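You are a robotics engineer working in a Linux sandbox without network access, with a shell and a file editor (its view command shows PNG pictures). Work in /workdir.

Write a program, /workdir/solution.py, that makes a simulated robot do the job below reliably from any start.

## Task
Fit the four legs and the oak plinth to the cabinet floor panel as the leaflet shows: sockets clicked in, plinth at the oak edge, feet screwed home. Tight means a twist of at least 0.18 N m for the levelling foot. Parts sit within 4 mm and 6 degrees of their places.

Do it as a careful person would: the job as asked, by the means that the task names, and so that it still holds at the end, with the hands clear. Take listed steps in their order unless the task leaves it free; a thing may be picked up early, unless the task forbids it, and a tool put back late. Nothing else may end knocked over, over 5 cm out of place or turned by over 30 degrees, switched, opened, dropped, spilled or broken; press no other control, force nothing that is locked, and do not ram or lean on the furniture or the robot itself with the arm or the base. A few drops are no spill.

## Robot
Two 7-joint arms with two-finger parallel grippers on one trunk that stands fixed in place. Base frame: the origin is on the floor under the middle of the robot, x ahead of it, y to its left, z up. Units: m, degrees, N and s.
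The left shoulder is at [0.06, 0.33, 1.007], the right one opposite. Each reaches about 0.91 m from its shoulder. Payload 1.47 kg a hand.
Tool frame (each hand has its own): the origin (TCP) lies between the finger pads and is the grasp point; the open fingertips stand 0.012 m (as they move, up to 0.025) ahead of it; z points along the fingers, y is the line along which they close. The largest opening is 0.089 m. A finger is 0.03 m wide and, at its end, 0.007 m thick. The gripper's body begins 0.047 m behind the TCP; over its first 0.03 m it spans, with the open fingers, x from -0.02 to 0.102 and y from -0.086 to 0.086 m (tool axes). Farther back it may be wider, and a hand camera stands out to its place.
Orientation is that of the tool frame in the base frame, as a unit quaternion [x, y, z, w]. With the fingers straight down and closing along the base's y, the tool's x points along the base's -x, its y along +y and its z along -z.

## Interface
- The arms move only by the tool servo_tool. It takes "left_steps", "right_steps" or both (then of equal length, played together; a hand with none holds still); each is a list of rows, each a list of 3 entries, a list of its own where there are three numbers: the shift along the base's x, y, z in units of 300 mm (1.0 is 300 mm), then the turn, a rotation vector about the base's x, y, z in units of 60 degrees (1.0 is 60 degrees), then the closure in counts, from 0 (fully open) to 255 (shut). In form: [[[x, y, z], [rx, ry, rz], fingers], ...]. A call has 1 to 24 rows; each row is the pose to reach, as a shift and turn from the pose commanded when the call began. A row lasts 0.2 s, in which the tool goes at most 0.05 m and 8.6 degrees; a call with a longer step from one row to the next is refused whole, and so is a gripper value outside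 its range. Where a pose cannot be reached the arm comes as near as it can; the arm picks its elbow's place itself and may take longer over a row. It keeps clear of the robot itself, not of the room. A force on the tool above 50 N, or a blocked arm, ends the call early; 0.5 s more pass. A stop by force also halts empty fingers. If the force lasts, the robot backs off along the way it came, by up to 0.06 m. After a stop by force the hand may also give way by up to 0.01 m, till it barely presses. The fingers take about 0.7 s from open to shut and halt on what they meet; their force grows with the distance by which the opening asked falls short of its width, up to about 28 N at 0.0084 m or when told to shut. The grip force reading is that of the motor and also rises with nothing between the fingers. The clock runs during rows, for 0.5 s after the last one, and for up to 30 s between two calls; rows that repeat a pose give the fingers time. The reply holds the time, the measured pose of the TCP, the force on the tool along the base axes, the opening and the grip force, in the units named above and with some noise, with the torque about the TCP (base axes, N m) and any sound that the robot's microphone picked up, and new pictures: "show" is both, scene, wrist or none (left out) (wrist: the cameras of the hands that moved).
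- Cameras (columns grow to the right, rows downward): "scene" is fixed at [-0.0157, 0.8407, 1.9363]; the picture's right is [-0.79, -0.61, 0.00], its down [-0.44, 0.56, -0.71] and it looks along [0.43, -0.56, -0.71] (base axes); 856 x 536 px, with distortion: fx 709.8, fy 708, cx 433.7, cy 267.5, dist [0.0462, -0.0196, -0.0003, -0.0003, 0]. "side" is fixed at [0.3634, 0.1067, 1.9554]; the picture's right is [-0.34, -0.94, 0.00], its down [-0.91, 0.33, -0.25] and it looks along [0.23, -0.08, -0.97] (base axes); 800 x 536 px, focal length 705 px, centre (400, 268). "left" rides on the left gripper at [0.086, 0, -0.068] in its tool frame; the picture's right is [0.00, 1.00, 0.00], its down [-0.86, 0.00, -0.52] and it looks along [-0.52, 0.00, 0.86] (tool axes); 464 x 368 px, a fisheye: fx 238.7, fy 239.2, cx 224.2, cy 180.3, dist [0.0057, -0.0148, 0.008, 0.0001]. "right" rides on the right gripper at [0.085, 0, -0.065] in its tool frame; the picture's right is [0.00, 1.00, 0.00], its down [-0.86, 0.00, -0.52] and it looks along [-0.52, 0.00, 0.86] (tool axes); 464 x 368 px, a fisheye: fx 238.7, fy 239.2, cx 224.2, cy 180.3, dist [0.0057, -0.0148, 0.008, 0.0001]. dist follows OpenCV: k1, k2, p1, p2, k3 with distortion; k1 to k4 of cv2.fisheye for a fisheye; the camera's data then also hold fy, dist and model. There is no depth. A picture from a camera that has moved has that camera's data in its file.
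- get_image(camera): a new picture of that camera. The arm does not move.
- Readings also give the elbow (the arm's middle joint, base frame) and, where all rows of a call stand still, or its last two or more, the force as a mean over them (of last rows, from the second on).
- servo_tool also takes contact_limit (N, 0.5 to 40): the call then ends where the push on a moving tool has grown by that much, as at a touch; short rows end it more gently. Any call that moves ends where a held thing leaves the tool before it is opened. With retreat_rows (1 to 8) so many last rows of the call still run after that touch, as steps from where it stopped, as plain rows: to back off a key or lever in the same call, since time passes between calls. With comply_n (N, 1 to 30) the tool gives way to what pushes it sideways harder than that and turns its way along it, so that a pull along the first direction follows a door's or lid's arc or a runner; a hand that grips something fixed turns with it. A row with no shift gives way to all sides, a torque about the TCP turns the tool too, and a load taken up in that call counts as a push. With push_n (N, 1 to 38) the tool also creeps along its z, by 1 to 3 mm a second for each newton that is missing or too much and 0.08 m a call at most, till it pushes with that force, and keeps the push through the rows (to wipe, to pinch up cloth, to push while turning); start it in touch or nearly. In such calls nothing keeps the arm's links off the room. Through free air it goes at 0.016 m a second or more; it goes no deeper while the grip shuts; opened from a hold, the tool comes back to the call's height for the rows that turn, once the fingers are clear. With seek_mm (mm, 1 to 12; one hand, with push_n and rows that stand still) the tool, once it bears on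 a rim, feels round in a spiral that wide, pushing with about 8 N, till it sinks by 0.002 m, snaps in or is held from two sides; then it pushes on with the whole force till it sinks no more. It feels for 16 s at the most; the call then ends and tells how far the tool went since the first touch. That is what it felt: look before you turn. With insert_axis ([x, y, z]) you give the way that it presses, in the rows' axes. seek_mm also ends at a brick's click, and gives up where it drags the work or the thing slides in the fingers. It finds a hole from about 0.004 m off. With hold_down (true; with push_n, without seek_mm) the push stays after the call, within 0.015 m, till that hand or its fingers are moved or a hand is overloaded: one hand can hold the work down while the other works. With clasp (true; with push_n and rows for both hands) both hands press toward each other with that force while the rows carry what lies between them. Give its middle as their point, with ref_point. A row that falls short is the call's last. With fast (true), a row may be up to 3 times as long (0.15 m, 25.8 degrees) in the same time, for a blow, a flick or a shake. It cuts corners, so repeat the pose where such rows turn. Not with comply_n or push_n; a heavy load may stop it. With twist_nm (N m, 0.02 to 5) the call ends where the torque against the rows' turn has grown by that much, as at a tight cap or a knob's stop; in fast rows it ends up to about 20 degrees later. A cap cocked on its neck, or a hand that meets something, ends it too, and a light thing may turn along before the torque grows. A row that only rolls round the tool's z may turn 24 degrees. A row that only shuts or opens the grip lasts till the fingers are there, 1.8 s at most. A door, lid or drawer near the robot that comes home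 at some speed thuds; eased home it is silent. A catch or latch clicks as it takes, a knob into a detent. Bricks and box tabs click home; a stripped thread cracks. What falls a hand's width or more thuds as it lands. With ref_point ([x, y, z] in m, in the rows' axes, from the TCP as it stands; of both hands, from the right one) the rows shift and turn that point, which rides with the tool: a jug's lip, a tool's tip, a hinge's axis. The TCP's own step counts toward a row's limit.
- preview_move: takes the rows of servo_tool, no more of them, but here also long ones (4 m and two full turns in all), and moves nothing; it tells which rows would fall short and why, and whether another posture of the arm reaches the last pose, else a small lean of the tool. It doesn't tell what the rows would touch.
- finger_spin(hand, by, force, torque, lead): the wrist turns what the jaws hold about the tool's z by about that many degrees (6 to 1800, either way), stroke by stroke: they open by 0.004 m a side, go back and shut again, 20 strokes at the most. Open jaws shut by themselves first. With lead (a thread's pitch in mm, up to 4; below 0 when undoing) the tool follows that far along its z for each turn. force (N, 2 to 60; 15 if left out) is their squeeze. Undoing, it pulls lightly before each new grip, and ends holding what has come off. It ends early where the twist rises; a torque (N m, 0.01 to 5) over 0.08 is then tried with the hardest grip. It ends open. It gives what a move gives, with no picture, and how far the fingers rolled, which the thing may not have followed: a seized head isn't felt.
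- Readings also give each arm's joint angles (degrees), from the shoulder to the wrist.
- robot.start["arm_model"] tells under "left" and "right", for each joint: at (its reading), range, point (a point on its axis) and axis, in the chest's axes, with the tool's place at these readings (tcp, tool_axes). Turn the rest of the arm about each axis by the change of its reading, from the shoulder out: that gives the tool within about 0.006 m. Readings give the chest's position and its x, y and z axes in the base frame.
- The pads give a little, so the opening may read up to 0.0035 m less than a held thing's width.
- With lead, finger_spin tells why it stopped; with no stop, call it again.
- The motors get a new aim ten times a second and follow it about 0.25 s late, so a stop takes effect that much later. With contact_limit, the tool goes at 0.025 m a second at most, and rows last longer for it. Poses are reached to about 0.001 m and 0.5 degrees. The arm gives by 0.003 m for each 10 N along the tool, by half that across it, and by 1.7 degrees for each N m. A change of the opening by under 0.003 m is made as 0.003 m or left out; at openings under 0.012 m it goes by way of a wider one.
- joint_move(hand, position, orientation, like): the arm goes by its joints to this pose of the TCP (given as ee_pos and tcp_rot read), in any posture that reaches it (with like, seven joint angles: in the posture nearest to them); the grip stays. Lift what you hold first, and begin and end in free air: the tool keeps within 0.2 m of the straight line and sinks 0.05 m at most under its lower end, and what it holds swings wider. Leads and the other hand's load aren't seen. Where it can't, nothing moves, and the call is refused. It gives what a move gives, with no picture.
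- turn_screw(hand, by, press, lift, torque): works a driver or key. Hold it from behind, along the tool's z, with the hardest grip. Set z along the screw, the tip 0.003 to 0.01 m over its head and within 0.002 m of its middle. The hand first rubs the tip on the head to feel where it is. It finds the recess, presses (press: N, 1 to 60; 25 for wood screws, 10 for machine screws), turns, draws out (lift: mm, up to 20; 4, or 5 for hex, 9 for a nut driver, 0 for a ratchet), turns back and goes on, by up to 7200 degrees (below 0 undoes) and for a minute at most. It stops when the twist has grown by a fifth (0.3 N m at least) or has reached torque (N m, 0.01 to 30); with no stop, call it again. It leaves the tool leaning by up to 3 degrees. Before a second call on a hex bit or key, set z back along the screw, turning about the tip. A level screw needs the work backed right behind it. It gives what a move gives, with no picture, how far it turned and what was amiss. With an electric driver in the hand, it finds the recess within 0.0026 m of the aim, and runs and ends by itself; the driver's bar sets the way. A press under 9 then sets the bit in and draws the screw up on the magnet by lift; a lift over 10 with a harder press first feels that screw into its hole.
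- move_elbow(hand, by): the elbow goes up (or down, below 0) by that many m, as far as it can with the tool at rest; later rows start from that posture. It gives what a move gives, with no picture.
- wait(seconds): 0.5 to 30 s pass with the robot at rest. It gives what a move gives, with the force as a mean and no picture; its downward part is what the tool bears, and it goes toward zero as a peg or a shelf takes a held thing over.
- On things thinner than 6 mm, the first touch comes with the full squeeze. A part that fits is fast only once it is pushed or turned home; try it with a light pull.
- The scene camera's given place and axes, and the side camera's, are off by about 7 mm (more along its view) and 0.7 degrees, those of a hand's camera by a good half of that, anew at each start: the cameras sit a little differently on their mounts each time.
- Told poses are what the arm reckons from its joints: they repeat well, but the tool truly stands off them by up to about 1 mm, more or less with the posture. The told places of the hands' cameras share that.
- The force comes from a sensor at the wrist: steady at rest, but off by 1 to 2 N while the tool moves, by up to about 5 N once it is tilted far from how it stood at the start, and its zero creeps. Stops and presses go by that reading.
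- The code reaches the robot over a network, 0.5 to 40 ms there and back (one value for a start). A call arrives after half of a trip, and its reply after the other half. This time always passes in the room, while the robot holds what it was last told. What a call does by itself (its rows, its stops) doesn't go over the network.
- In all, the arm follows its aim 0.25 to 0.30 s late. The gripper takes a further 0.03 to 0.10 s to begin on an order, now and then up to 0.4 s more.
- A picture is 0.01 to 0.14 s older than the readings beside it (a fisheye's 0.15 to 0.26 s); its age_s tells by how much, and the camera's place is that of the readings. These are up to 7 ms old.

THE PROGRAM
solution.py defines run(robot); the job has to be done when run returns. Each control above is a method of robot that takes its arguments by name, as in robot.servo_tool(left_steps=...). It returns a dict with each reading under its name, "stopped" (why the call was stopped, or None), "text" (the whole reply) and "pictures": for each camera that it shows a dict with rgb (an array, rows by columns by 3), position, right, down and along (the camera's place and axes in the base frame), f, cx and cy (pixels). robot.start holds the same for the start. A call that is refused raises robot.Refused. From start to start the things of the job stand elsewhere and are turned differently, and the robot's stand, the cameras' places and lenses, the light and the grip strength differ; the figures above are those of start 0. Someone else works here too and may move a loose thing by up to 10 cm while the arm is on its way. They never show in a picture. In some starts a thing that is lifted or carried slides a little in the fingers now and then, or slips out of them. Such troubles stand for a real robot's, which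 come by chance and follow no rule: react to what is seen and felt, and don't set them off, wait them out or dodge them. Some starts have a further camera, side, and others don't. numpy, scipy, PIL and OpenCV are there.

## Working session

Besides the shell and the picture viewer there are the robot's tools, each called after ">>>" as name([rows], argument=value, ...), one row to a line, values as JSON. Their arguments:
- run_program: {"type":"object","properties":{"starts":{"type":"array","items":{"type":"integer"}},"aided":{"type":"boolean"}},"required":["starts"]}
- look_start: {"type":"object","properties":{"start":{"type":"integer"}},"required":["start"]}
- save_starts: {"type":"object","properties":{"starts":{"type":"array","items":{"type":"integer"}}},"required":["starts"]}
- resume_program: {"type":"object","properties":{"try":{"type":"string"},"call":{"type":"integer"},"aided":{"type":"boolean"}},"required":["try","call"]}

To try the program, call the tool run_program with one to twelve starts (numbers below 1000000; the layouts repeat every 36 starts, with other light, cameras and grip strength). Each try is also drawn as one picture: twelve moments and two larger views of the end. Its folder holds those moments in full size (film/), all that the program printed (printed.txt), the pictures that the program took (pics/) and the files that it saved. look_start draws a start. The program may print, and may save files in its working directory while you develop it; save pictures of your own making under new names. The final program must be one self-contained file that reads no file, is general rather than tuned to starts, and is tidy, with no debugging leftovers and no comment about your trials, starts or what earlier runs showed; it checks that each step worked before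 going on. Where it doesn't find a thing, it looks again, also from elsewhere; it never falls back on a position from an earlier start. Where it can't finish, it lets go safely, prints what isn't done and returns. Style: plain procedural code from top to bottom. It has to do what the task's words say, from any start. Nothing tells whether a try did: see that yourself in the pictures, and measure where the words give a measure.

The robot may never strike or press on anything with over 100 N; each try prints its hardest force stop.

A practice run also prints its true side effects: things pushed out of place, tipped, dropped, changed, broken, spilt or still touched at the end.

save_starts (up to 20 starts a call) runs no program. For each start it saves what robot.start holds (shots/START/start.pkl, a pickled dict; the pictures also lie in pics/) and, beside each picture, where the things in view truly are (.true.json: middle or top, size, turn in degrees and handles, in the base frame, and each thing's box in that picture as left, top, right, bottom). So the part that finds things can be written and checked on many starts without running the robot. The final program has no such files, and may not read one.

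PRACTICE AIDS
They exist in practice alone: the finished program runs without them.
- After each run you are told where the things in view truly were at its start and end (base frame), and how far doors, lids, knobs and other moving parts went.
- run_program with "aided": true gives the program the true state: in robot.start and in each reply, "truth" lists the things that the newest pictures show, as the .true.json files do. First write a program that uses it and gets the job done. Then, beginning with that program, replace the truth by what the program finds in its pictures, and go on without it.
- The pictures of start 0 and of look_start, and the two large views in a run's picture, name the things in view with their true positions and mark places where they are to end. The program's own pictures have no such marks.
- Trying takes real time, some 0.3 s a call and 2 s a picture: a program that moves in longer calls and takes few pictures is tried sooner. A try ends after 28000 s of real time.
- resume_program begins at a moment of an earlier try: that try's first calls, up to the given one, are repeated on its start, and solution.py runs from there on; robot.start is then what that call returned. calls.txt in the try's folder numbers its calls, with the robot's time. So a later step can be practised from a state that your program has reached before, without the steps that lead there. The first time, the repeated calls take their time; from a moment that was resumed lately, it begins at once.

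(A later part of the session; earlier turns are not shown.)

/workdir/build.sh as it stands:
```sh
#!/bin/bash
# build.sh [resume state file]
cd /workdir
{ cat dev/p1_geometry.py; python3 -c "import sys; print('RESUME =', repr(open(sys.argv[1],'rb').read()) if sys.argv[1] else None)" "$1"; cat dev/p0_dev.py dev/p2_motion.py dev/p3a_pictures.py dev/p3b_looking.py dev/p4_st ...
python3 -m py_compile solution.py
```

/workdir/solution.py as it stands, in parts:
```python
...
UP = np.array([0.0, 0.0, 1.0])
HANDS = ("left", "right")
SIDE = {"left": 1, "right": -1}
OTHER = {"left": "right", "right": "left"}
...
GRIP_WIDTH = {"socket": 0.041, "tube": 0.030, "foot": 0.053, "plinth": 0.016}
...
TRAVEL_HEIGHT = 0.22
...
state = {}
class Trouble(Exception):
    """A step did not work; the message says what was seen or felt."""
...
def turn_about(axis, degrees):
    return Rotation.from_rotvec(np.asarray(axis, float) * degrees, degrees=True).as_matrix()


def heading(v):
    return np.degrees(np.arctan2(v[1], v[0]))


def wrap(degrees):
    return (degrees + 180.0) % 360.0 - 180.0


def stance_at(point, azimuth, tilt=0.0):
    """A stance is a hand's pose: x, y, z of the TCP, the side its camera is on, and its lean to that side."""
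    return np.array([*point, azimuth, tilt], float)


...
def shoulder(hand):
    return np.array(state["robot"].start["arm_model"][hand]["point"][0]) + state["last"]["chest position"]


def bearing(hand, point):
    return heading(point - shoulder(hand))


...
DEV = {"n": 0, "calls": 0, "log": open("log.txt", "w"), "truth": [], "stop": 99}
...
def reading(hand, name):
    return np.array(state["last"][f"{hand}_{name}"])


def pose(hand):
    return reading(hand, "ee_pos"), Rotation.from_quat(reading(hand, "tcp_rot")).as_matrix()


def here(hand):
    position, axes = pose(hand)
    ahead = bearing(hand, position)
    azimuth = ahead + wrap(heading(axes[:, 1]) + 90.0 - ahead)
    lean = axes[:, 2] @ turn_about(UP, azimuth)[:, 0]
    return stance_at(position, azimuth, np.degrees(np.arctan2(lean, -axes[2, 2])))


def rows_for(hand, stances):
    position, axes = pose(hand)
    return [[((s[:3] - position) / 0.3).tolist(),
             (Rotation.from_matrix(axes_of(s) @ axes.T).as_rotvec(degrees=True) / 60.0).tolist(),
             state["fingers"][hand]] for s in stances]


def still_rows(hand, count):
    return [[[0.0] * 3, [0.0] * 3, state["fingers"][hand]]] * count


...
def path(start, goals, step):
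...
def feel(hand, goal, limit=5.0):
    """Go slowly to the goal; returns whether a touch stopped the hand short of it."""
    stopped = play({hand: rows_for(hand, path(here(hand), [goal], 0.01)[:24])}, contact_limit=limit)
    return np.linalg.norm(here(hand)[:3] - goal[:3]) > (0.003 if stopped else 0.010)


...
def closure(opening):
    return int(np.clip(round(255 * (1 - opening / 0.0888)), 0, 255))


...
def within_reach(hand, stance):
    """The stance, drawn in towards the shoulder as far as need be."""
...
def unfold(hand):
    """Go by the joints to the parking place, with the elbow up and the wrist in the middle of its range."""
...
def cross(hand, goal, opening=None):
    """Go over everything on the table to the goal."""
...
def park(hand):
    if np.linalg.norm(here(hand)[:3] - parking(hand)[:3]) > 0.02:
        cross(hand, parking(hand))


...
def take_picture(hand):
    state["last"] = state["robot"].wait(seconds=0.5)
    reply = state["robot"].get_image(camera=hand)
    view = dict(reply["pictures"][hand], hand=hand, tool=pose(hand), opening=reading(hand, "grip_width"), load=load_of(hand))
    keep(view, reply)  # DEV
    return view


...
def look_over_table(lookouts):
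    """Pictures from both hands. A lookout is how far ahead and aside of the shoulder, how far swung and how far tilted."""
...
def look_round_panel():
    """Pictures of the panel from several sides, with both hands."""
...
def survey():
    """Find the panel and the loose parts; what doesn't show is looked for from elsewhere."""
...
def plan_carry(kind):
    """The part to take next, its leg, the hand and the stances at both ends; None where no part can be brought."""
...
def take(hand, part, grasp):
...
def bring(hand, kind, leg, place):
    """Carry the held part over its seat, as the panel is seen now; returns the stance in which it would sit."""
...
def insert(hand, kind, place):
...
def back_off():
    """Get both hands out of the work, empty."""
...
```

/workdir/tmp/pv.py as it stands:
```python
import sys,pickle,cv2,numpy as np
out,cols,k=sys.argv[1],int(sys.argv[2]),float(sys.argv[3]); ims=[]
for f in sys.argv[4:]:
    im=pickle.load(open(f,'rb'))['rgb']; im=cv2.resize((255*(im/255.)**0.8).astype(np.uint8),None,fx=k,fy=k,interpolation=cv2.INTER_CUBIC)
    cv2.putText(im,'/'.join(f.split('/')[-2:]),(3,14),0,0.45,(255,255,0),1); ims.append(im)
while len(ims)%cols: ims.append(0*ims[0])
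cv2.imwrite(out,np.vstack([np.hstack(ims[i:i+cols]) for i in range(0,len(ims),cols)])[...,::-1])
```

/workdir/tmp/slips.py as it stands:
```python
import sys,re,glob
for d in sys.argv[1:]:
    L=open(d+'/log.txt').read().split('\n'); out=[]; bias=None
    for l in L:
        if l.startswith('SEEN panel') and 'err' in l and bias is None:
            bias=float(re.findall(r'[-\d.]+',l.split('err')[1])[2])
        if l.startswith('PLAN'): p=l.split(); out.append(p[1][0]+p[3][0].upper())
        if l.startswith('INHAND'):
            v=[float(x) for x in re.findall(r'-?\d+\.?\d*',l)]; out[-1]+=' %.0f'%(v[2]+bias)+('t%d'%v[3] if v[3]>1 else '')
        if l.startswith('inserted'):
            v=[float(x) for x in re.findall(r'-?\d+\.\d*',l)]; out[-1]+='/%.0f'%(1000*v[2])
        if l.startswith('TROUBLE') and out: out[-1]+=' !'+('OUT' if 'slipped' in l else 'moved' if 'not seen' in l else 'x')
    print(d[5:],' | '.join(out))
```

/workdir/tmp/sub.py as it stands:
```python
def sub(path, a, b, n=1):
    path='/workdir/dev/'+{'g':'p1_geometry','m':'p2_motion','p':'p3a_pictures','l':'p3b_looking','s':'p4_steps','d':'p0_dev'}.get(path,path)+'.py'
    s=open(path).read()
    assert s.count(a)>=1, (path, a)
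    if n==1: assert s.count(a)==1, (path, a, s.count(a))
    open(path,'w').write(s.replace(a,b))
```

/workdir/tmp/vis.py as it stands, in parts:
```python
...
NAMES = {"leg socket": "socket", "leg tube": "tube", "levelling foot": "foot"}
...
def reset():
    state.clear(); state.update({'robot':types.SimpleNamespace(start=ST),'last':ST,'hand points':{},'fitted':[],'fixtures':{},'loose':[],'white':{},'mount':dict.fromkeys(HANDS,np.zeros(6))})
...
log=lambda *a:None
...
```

```bash
cd /workdir && for d in runs/018_start104 runs/022_start104 runs/022_start115 runs/022_start107; do echo == $d; grep -B7 -m3 "slipped" $d/log.txt | cut -c1-190; done; ls runs/022_start104 | tail -40
```

```text
== runs/018_start104
SEEN part foot [ 0.7561 -0.3271  0.7404] 0.0 51 1.00 err [-0.9 -1.1  0.4] 0.0
  #231 t=360.5 R n=4 [0.7560 -0.3272 0.7779 0.2 0.1] F [-0.1, 0.4, -0.2] Tz 0.0 w 0.0737 g 0.1 cont=5.0   q 15 63 -28 56 28 66 -11
  #233 picture 40 right part
SEEN part foot [ 0.7562 -0.3269  0.7404] 0.0 39 1.00 err [-0.8 -0.9  0.4] 0.0
  #234 t=364.0 R n=1 [0.7562 -0.3272 0.7784 0.2 0.1] F [-0.2, 0.3, 1.9] Tz 0.0 w 0.0537 g 28.0    q 15 63 -28 56 28 66 -11
  #235 t=365.3 R n=3 [0.7560 -0.3266 0.8377 0.2 0.1] F [-0.4, 0.4, 0.0] Tz -0.01 w 0.0537 g 28.1    q 14 59 -29 54 26 72 -10
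  #236 t=366.8 R n=16 [0.7395 -0.3241 0.9595 0.6 -0.1] F [-0.1, 0.5, -0.5] Tz 0.0 w 0.0 g 22.5  STOP row 5 (right hand): the held thing left the tool  q 13 52 -29 45 22 87 -8
TROUBLE the foot slipped out of the right hand
--
  #286 t=435.6 R n=3 [0.5813 -0.3366 0.7784 -0.6 0.0] F [-0.2, 0.4, -0.3] Tz 0.0 w 0.0728 g 0.0 cont=5.0   q 17 27 -18 116 13 39 -9
  #288 picture 54 right part
TILTED foot [ 0.715 -0.391  0.746] 67
SEEN part foot [ 0.5816 -0.3374  0.7404] 0.0 43 1.00 err [-1.4 -1.4  0.4] 0.0
  #289 t=438.2 R n=1 [0.5819 -0.3363 0.7786 -0.6 0.1] F [0.0, 0.4, -0.2] Tz 0.0 w 0.0532 g 28.1    q 17 27 -18 116 13 39 -9
  #290 t=439.4 R n=3 [0.5819 -0.3371 0.8386 -0.6 -0.2] F [0.1, 0.4, -0.8] Tz -0.01 w 0.0532 g 28.0    q 18 20 -20 114 10 47 -7
  #291 t=441.4 R n=16 [0.5782 -0.1803 0.9603 13.9 -0.2] F [0.2, 0.5, -0.4] Tz -0.01 w 0.0 g 22.6  STOP row 8 (right hand): the held thing left the tool ['heard: thud'] q 27 14 -12 101 3 66 0
TROUBLE the foot slipped out of the right hand
--
  #345 picture 68 right part
TILTED foot [ 0.547 -0.355  0.74 ] 180
TILTED foot [ 0.715 -0.391  0.746] 67
SEEN part foot [ 0.663  -0.3103  0.7404] 0.0 43 1.00 err [-1.  -1.3  0.4] 0.0
  #346 t=517.4 R n=1 [0.6642 -0.3099 0.7781 2.2 -0.5] F [0.5, 0.4, -0.5] Tz -0.01 w 0.0528 g 27.5    q 7 39 -6 94 5 48 -3
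  #347 t=518.9 R n=4 [0.6632 -0.3104 0.8379 2.1 0.2] F [0.6, 0.0, -0.6] Tz 0.0 w 0.0528 g 27.5    q 7 33 -6 93 5 54 -3
  #348 t=520.2 R n=15 [0.6631 -0.3102 0.9605 2.2 0.2] F [0.5, 0.7, -0.4] Tz -0.01 w 0.0 g 17.0  STOP row 4 (right hand): the held thing left the tool ['heard: thud'] q 7 27 -7 82 3 71 -2
TROUBLE the foot slipped out of the right hand
== runs/022_start104
  #218 picture 36 right part
SEEN part plinth [ 0.7137 -0.4466  0.7486] 89.9 164 0.99 err [-1.3  0.4  0.6] -0.1
  #219 t=344.9 R n=7 [0.7136 -0.4467 0.7979 -0.0 0.1] F [-0.2, 0.5, 0.0] Tz 0.0 w 0.0352 g 0.1 cont=5.0   q 11 54 -33 72 30 62 -25
  #221 picture 37 right part
SEEN part plinth [ 0.7137 -0.4465  0.7486] 90.0 55 0.95 err [-1.3  0.5  0.6] 0.0
  #222 t=347.1 R n=1 [0.7137 -0.4465 0.7983 0.0 0.1] F [0.1, 1.2, 0.0] Tz 0.02 w 0.0161 g 27.9    q 11 54 -33 72 30 62 -25
  #223 t=348.7 R n=5 [0.7137 -0.4472 0.8882 -0.0 0.1] F [-0.3, 0.4, -0.1] Tz 0.0 w 0.0 g 20.1  STOP row 5 (right hand): the held thing left the tool  q 10 48 -34 66 26 73 -22
TROUBLE the plinth slipped out of the right hand
== runs/022_start115
SEEN part plinth [ 0.7152 -0.4468  0.7482] 89.9 154 0.94 err [0.2 0.2 0.2] -0.1
  #226 t=375.1 R n=7 [0.7148 -0.4466 0.7981 -0.0 -0.1] F [0.0, 0.1, -0.1] Tz 0.0 w 0.0351 g 0.1 cont=5.0   q 9 54 -31 71 28 63 -24
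  #228 picture 37 right part
SEEN part plinth [ 0.7148 -0.4467  0.7482] 90.1 64 0.98 err [-0.2  0.3  0.2] 0.1
  #229 t=377.4 R n=1 [0.7150 -0.4466 0.7984 0.0 0.0] F [-1.0, 1.1, 5.6] Tz -0.06 w 0.0159 g 27.6    q 9 54 -31 71 28 63 -24
  #230 t=378.9 R n=5 [0.7148 -0.4474 0.8880 -0.1 -0.1] F [0.0, 0.1, -3.0] Tz -0.01 w 0.0159 g 28.0    q 9 48 -32 65 25 73 -22
  #231 t=380.4 R n=17 [0.7066 -0.4266 0.9608 -4.1 0.0] F [-0.2, 0.4, 0.3] Tz -0.01 w 0.0 g 20.2  STOP row 4 (right hand): the held thing left the tool ['heard: thud'] q 12 44 -36 61 24 82 -1
TROUBLE the plinth slipped out of the right hand
== runs/022_start107
  #171 t=270.7 R n=2 [0.5715 0.1767 0.8025 84.7 14.8] F [-0.1, 1.1, 0.7] Tz -0.02 w 0.0503 g 0.1    q 48 53 -8 68 22 49 -54
  #172 t=271.7 R n=2 [0.5708 0.1782 0.8025 84.7 15.0] F [-0.1, 1.1, 0.5] Tz -0.02 w 0.0503 g 0.0    q 47 54 -8 68 22 50 -54
  #174 picture 30 right part
SEEN part tube [0.5716 0.1775 0.7406] 0.0 87 0.97 err [ 0.6 -1.5  0.1] 0.0
  #175 t=274.0 R n=1 [0.5709 0.1784 0.8029 85.2 14.9] F [-0.3, 1.0, 0.9] Tz -0.01 w 0.0296 g 28.3    q 47 54 -8 67 22 50 -55
  #176 t=275.4 R n=4 [0.5720 0.1770 0.8714 84.6 15.1] F [0.0, 0.8, -0.2] Tz 0.0 w 0.0296 g 28.3    q 48 49 -10 65 21 57 -53
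  #177 t=278.6 R n=15 [0.7236 -0.1851 0.9617 12.6 15.3] F [0.0, 1.7, 0.6] Tz -0.07 w 0.0 g 22.3  STOP row 14 (right hand): the held thing left the tool ['heard: thud'] q 36 34 -33 80 23 56 -
TROUBLE the tube slipped out of the right hand
v_022_r_bring.pkl
v_023_l_part.pkl
v_024_l_part.pkl
v_025_l_bring.pkl
v_026_l_part.pkl
v_027_l_part.pkl
v_028_l_bring.pkl
v_029_r_part.pkl
v_030_r_part.pkl
v_031_r_bring.pkl
v_032_r_part.pkl
v_033_r_part.pkl
v_034_r_bring.pkl
v_035_r_slide_panel.pkl
v_036_r_part.pkl
v_037_r_part.pkl
v_038_l_survey.pkl
v_039_l_survey.pkl
v_040_r_survey.pkl
v_041_r_survey.pkl
v_042_l_survey.pkl
v_043_l_survey.pkl
v_044_r_survey.pkl
v_045_r_survey.pkl
v_046_l_survey.pkl
v_047_l_survey.pkl
v_048_r_survey.pkl
v_049_r_survey.pkl
v_050_l_survey.pkl
v_051_l_survey.pkl
v_052_r_survey.pkl
v_053_r_survey.pkl
v_054_l_survey.pkl
v_055_l_survey.pkl
v_056_r_survey.pkl
v_057_r_survey.pkl
v_058_l_survey.pkl
v_059_l_survey.pkl
v_060_r_survey.pkl
v_061_r_survey.pkl
```

```bash
cd /workdir && python3 tmp/slips.py runs/017_* runs/018_* runs/022_* | cut -c1-260
```

```text
017_start5 sL 0/-6 | sL 0/-2 | sL 0/-2 | sL 0/-1 | tL 0/-0 | tR 1/1 | tL 0/0 | tR 0/1 | pR -0/0 | fR -0/1 | fR 0/1 | fR 0/0 | fR -0/1
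017_start54 sL -0/-2 | sL -0/-0 | sL -0/-0 | sL -0/-0 | tR -0/2 | tL 0/-1 | tL -3/4 | tL 0/0 | pR -6/6 !x | pR 0/1 | fR 0/-0 | fR 0/0 | fR -0/1 | fR !moved | fR -2/2
017_start65 sL -0/-5 | sL -0/-1 | sL 0/-0 | sL 0/-0 | tL -0/0 | tL 0/-0 | tL -1/0 | tR -0/0 | pR 0/0 | fR 1/1 | fR 0/1 | fR 1/-1 | fR 0/1
017_start8 sL -0/-0 | sL 0/-0 | sL 0/0 | sR 0/0 | tL 0/0 | tR 0/-0 | tR 0/0 | tL -0/-0 | pR -0/7 !x | pR -0/0 | fR -0/-0 | fR 0/1 | fR 0/0 | fR 0/1 !x !x !x
018_start100 sL -0/-5 | sL 0/-2 | sL -0/-0 | sR 0/0 | tL 0/-0 | tL 0/-0 | tR -0/-0 | tL -0/0 | pR !OUT | pR -0/1 | fR -0/0 | fR 0/1 | fR 0/1 | fR 0/0
018_start102 sL -0/-2 | sL -0/-1 | sR -1/0 | sL -0/0 | tL 0/0 | tR -0/0 | tR -0/0 | tR 0/0 | pR -1/0 | fR -0/-0 | fR -0/0 | fR 1/0 | fR 0/0 !x
018_start104 sL -0/-5 | sL 0/-2 | sL 0/-0 | sR 0/-1 | tL -0/-0 | tL -0/0 | tR 0/1 | tR 0/4 | pR 1/0 | fR !OUT | fR !OUT | fR !OUT
018_start105 sL 1/-5 | sL -0/-0 | sL 1/-1 | sR 0/0 | tL 0/0 | tR 0/0 | tR 0/1 | tL 0/1 | pR -0/-0 | fR 1/0 | fR -0/1 | fR 0/-0 | fR 0/0
018_start106 sL 0/-5 | sL 0/0 | sL 0/-0 | sR 0/-1 | tL -0/0 | tR 0/0 | tR -1/0 | tL -0/1 | pR 0/-1 | fR 0/0 | fR 1/0 | fR 1/0 | fR 1/0
018_start107 sL 0/-5 | sL -1/-1 | sL 0/-0 | sR 0/-0 | tL -0/1 | tR -1/-0 | tR -0/-0 | tR -0/1 | pR !OUT | pR 1/-0 | fR 1/-0 | fR 0/1 | fR -0/-1 | fR !moved | fR 1/-0
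018_start108 sL 1/-5 | sL 0/-0 | sL 0/-0 | sR -0/-0 | tR 0/-0 | tL -0/-0 | tR 0/0 | tL 0/0 | pR -0/-0 | fR 0/1 | fR 0/0 | fR 0/-0 | fR 0/0
018_start109 sL 0/-5 | sL 0/-2 | sL 0/-2 | sR -0/-0 | tL 0/0 | tL 0/0 | tR 0/0 | tL -0/1 | pR 0/0 | fR 0/0 | fR -0/0 | fR -0/1 | fR -2t3/3
022_start100 sL -0/-5 | sL -0/-2 | sL -0/0 | sR -0/-0 | tL 0/2 | tR 0/5 | tL -0/0 | tL 0/-0 | pR 0/0 | fR 0/-0 | fR 0/1 | fR 1/0 | fR 0/4
022_start104 sL -0/-6 | sL -0/-3 | sL 0/0 | sR -1/-0 | tL -0/1 | tL 1/0 | tR -1/-0 | tR 0/0 | pR !OUT !x !x
022_start107 sL -0/-5 | sL -0/-2 | sL -0/0 | sR 1/-1 | tL -0/-0 | tR 1/0 | tR !OUT | tR 0/-0 !x !x !x
022_start110 sL 0/-5 | sL -0/-3 | sL -1/1 | sL 1/-0 | tL 0/-0 | tR 0/5 | tL -0/-0 | tR -0/0 | pR -0/-0 | fR 0/0 | fR 1/0 | fR -0/0 | fR 0/0
022_start111 sL -0/-5 | sL 0/-2 | sL 0/-2 | sL -1/0 | tL 0/-0 | tL -0/-0 | tR 0/0 | tR -0/0 | pR 0/0 | fR 0/0 | fR 0/0 | fR 1/0 | fR 0/1
022_start112 sL 1/-5 | sL -0/-2 | sL 0/0 | sR 1/-1 | tL 0/0 | tR -0/0 | tL -0/0 | tR -1/0 | pR 0/-0 | fR -5/4 | fR -0/1 | fR 0/0 | fR -0/1
022_start114 sL 0/-5 | sL 0/-2 | sL 1/-0 | sR -0/-0 | tL -0/-1 | tR 0/0 | tL -1/0 | tR -0/4 | pR 0/0 | fR 1/0 | fR 1/1 | fR 0/1 | fR 0/0
022_start115 sL 0/-5 | sL 0/-2 | sL -0/-0 | sR 0/-0 | tL -0/1 | tL 0/0 | tR -0/1 | tR 0/0 | pR !OUT !x !x
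022_start117 sL -1/-4 | sL 0/-1 | sL 1/-0 | sR -0/-0 | tR 0/0 | tL -0/1 | tR -0/0 | tL -0/-0 | pR 0/0 | fR 0/-0 | fR -0/0 | fR 0/1 | fR -0/1
022_start118 sL 0/-4 | sL 0/-1 | sL -0/-0 | sR -0/-0 | tL -0/1 | tR -1/0 | tL 0/-0 | tR -0/0 | pR 0/0 | fR 1/1 | fR 0/1 | fR 0/0 | fR 0/1
022_start120 sL -0/-5 | sL 0/-2 | sL 0/-2 | sL -0/-1 | tL -1/-0 | tR 0/0 | tR -0/0 | tR 0/0 | pR -0/0 | fR 0/0 | fR 0/0 | fR 0/0 | fR 0/0
022_start54 sL -0/-2 | sL 0/-0 | sL -0/-0 | sL -0/-0 | tR -0/-0 | tL 0/0 | tL -0/0 | tL 0/1 | pR 0/0 | fR -0/0 | fR 0/0 | fR -0/-0 | fR 0/0
```

```bash
cd /workdir && python3 tmp/pv.py tmp/a.png 3 1.0 runs/022_start104/v_04[0189]_r_survey.pkl runs/022_start115/v_04[01]_r_survey.pkl; ls runs/018_start104/v_*survey* | tail -14
```

```text
runs/018_start104/v_051_r_survey.pkl
runs/018_start104/v_052_r_survey.pkl
runs/018_start104/v_055_l_survey.pkl
runs/018_start104/v_056_l_survey.pkl
runs/018_start104/v_057_r_survey.pkl
runs/018_start104/v_058_r_survey.pkl
runs/018_start104/v_059_l_survey.pkl
runs/018_start104/v_060_l_survey.pkl
runs/018_start104/v_061_r_survey.pkl
runs/018_start104/v_062_r_survey.pkl
runs/018_start104/v_063_l_survey.pkl
runs/018_start104/v_064_l_survey.pkl
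runs/018_start104/v_065_r_survey.pkl
runs/018_start104/v_066_r_survey.pkl
```

View /workdir/tmp/a.png

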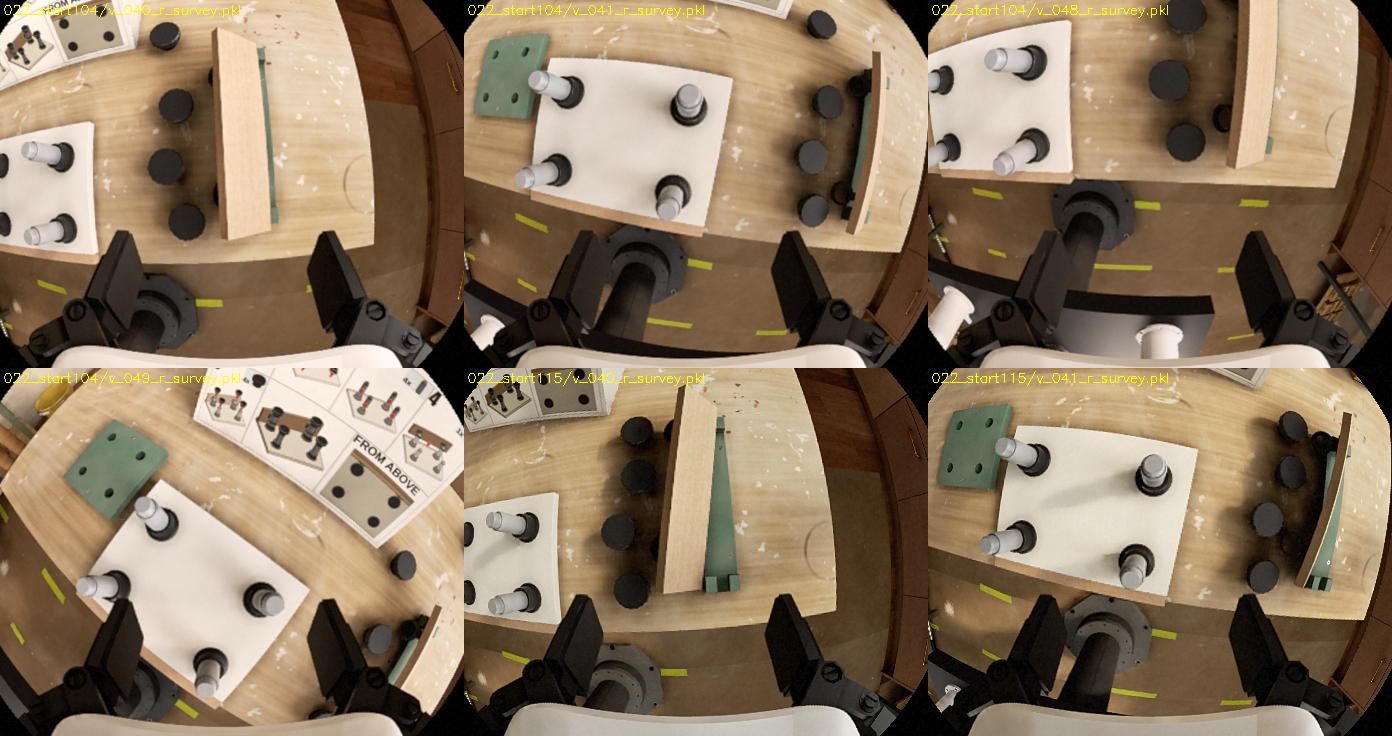

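```bash
cd /workdir && cp -r dev dev_bak_022 && python3 - <<'E'
import sys; sys.path.insert(0,'tmp')
from sub import sub
sub('g','''def stance_at(point, azimuth, tilt=0.0):
    """A stance is a hand's pose: x, y, z of the TCP, the side its camera is on, and its lean to that side."""
    return np.array([*point, azimuth, tilt], float)


def axes_of(stance):
    (ca, ct), (sa, st) = np.cos(np.radians(stance[3:])), np.sin(np.radians(stance[3:]))
    return np.array([[ct * ca, sa, st * ca], [ct * sa, -ca, st * sa], [st, 0.0, -ct]])


def shifted(stance, shift):
    return stance + [*shift, 0.0, 0.0]
''','''def stance_at(point, azimuth, tilt=0.0, roll=0.0):
    """A stance is a hand's pose: x, y, z of the TCP, the side its camera is on, how far it points to that side
    (the tilt) and how far to the left of it (the roll)."""
    return np.array([*point, azimuth, tilt, roll], float)


def axes_of(stance):
    (ca, ct, cr), (sa, st, sr) = np.cos(np.radians(stance[3:])), np.sin(np.radians(stance[3:]))
    ahead, left, up = np.array([[ca, sa, 0.0], [-sa * cr, ca * cr, sr], [sa * sr, -ca * sr, cr]])
    return np.column_stack([ct * ahead + st * up, -left, st * ahead - ct * up])


def stance_of(hand, position, axes):
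    ahead = bearing(hand, position)
    azimuth = ahead + wrap(heading(axes[:, 1]) + 90.0 - ahead)
    level = stance_at(position, azimuth, 0.0, -np.degrees(np.arcsin(axes[2, 1])))
    along = axes[:, 2] @ axes_of(level)
    return stance_at(position, azimuth, np.degrees(np.arctan2(along[0], along[2])), level[5])


def shifted(stance, shift):
    return stance + [*shift, 0.0, 0.0, 0.0]
''')
sub('m','''    position, axes = pose(hand)
    ahead = bearing(hand, position)
    azimuth = ahead + wrap(heading(axes[:, 1]) + 90.0 - ahead)
    lean = axes[:, 2] @ turn_about(UP, azimuth)[:, 0]
    return stance_at(position, azimuth, np.degrees(np.arctan2(lean, -axes[2, 2])))
''','''    return stance_of(hand, *pose(hand))
''')
sub('m','[1000, 1000, 1000, 1, 1]','[1000, 1000, 1000, 1, 1, 1]')
sub('m','np.hypot(*change[3:]) / 8.0','np.linalg.norm(change[3:]) / 8.0')
sub('m','np.hypot(wrap(error[3]), error[4]) > 4.0','np.linalg.norm(wrap(error[3:])) > 4.0')
sub('d','"[%.4f %.4f %.4f %.1f %.1f]"','"[%.4f %.4f %.4f %.1f %.1f %.1f]"')
sub('l','''def look_round_panel():
    """Pictures of the panel from several sides, with both hands."""
    views, middle = [], state["panel"]["place"]
    for hand in HANDS[::-1]:
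        park(OTHER[hand])
        for swing, tilt, distance in ((-55, 46, 0.33), (0, 14, 0.30), (55, 46, 0.33)):
            stance = stance_at(middle, bearing(hand, middle) + swing * SIDE[hand], tilt)
            sight = np.array([0.086, 0.0, -0.068]) + distance * np.array([-0.52, 0.0, 0.86])
            cross(hand, within_reach(hand, shifted(stance, -axes_of(stance) @ sight)))
            views.append(take_picture(hand))
    return views
''','''def look_round(hand, point):
    """Pictures of a place from three sides."""
    views = []
    park(OTHER[hand])
    for swing, tilt, distance in ((-55, 46, 0.33), (0, 14, 0.30), (55, 46, 0.33)):
        stance = stance_at(point, bearing(hand, point) + swing * SIDE[hand], tilt)
        sight = np.array([0.086, 0.0, -0.068]) + distance * np.array([-0.52, 0.0, 0.86])
        cross(hand, within_reach(hand, shifted(stance, -axes_of(stance) @ sight)), 0.088)
        views.append(take_picture(hand))
    return views
''')
sub('l','''    views += look_round_panel()
''','''    for hand in HANDS[::-1]:
        views += look_round(hand, state["panel"]["place"])
''')
sub('d','''{"look_over_table": "survey", "look_round_panel": "cal", "look_for_part": "part"}.get(tag, tag)''','''{"look_over_table": "survey", "look_round": "round" if state["cameras set"] else "cal", "look_for_part": "part"}.get(tag, tag)''')
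E
cat > dev/x_drop.py <<'E'


DEV.update(drop_in=None, rng=np.random.default_rng())
plain_play = play


def play(rows, **options):
    """Development only: let the held part go after so many rows of its carry."""
    for hand in rows:
        part = state["held"][hand]
        if part and DEV["drop_in"] is not None:
            if len(rows[hand]) <= DEV["drop_in"] and not options:
                DEV["drop_in"] -= len(rows[hand])
                continue
            k, DEV["drop_in"] = DEV["drop_in"], None
            some = rows[hand] if not options else still_rows(hand, 1)
            some = (some + some[-1:] * 2)[:min(k + 2, 24)]
            some = [[a, b, closure(GRIP_WIDTH[part["kind"]] + 0.012) if i >= len(some) - 2 else c] for i, (a, b, c) in enumerate(some)]
            plain_play({hand: some})
            log("LET FALL", part["kind"], here(hand))
            plain_play({hand: still_rows(hand, 1)})
            state["held"][hand] = None
            raise Trouble("the part slipped (test)")
    return plain_play(rows, **options)
E
cat > dev/x_data.py <<'E'


def truths():
    r = state["robot"].get_image(camera="scene")
    DEV["calls"] += 1
    return r["truth"]


def run(robot):
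    state.update({"robot": robot, "last": robot.start, "hand points": {}, "fingers": dict.fromkeys(HANDS, 0),
                  "held": dict.fromkeys(HANDS), "fitted": [], "loose": [], "fixtures": {}, "snapped": False,
                  "cameras set": False})
    state["table"] = shoulder("left")[2] - TRAVEL_HEIGHT - 0.03
    for hand in sorted(HANDS, key=lambda h: -SIDE[h] * reading(h, "ee_pos")[1]):
        unfold(hand)
    survey()
    try:
        r = robot.preview_move(right_steps=rows_for("right", [stance_at([0.7, -0.43, 0.9], 0, 0, -50), stance_at([0.7, -0.43, 0.79], 0, 0, -50), stance_at([1.1, -0.43, 0.79], 0, 0, -50)]))
        log("PREVIEW", {k: v for k, v in r.items() if k not in ("pictures", "truth")})
        r = robot.preview_move(right_steps=rows_for("right", [stance_at([0.7, -0.43, 0.9], 0, 0, -50), stance_at([0.7, -0.43, 0.79], 0, 0, -50)]))
        log("PREVIEW", r["text"])
    except Exception as e:
        log("PREVIEW failed", repr(e))
    for kind, n in (("plinth", 1), ("socket", 2), ("tube", 3), ("foot", 2)):
        for k in range(n):
            try:
                plan = plan_carry(kind)
                if not plan:
                    continue
                part, leg, hand, grasp, place = plan
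                before = [np.array(t["centre"]) for t in truths() if NAMES.get(t["name"]) == kind]
                DEV["drop_in"] = int(DEV["rng"].integers(3, 15 if kind == "plinth" else 20))
                log("PLAN", kind, leg, hand, grasp, place, DEV["drop_in"])
                try:
                    take(hand, part, grasp)
                    bring(hand, kind, leg, place)
                    feel(hand, place)
                except Trouble as t:
                    log("TROUBLE", t)
                    state["loose"] = [p for p in state["loose"] if p is not part]
                back_off()
                now = truths()
                new = [t for t in now if NAMES.get(t["name"]) == kind and all(np.linalg.norm(t["centre"] - b) > 0.003 for b in before)]
                log("FELL", kind, part["place"], [(t["centre"], t["yaw"], t["tilt"]) for t in new])
                state["loose"] = [p for p in state["loose"] if not any(NAMES.get(t["name"]) == p["kind"] and t["tilt"] > 5 and np.linalg.norm((t["centre"] - p["place"])[:2]) < 0.03 for t in now)]
                for t in new[:1]:
                    c = np.array(t["centre"])
                    if c[2] > 0.7:
                        look_round("left" if c[1] > 0 else "right", c)
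            except (Trouble, robot.Refused) as t:
                log("TROUBLE", t)
        look_over_table(((0.53, 0.06, 0, 33), (0.53, -0.20, 0, 22)))
E
./build.sh && cat dev/x_drop.py dev/x_data.py >> solution.py && python3 - <<'E'
exec(open('/workdir/tmp/vis.py').read())
reset()
for s in ([.7,-.4,.8,10,20,-50],[.6,.2,.8,-100,88,0],[.6,.2,.8,60,-30,20]):
    s=np.array(s,float); A=axes_of(s); print(np.linalg.det(A), stance_of('right',s[:3],A), A[:,2])
E
```

```text
1.0 [  0.7  -0.4   0.8  10.   20.  -50. ] [ 0.4618 -0.6495 -0.604 ]
1.0 [   0.6    0.2    0.8 -100.    88.     0. ] [-0.1735 -0.9842 -0.0349]
1.0000000000000002 [  0.6   0.2   0.8  60.  -30.   20. ] [-0.5065 -0.2849 -0.8138]
```

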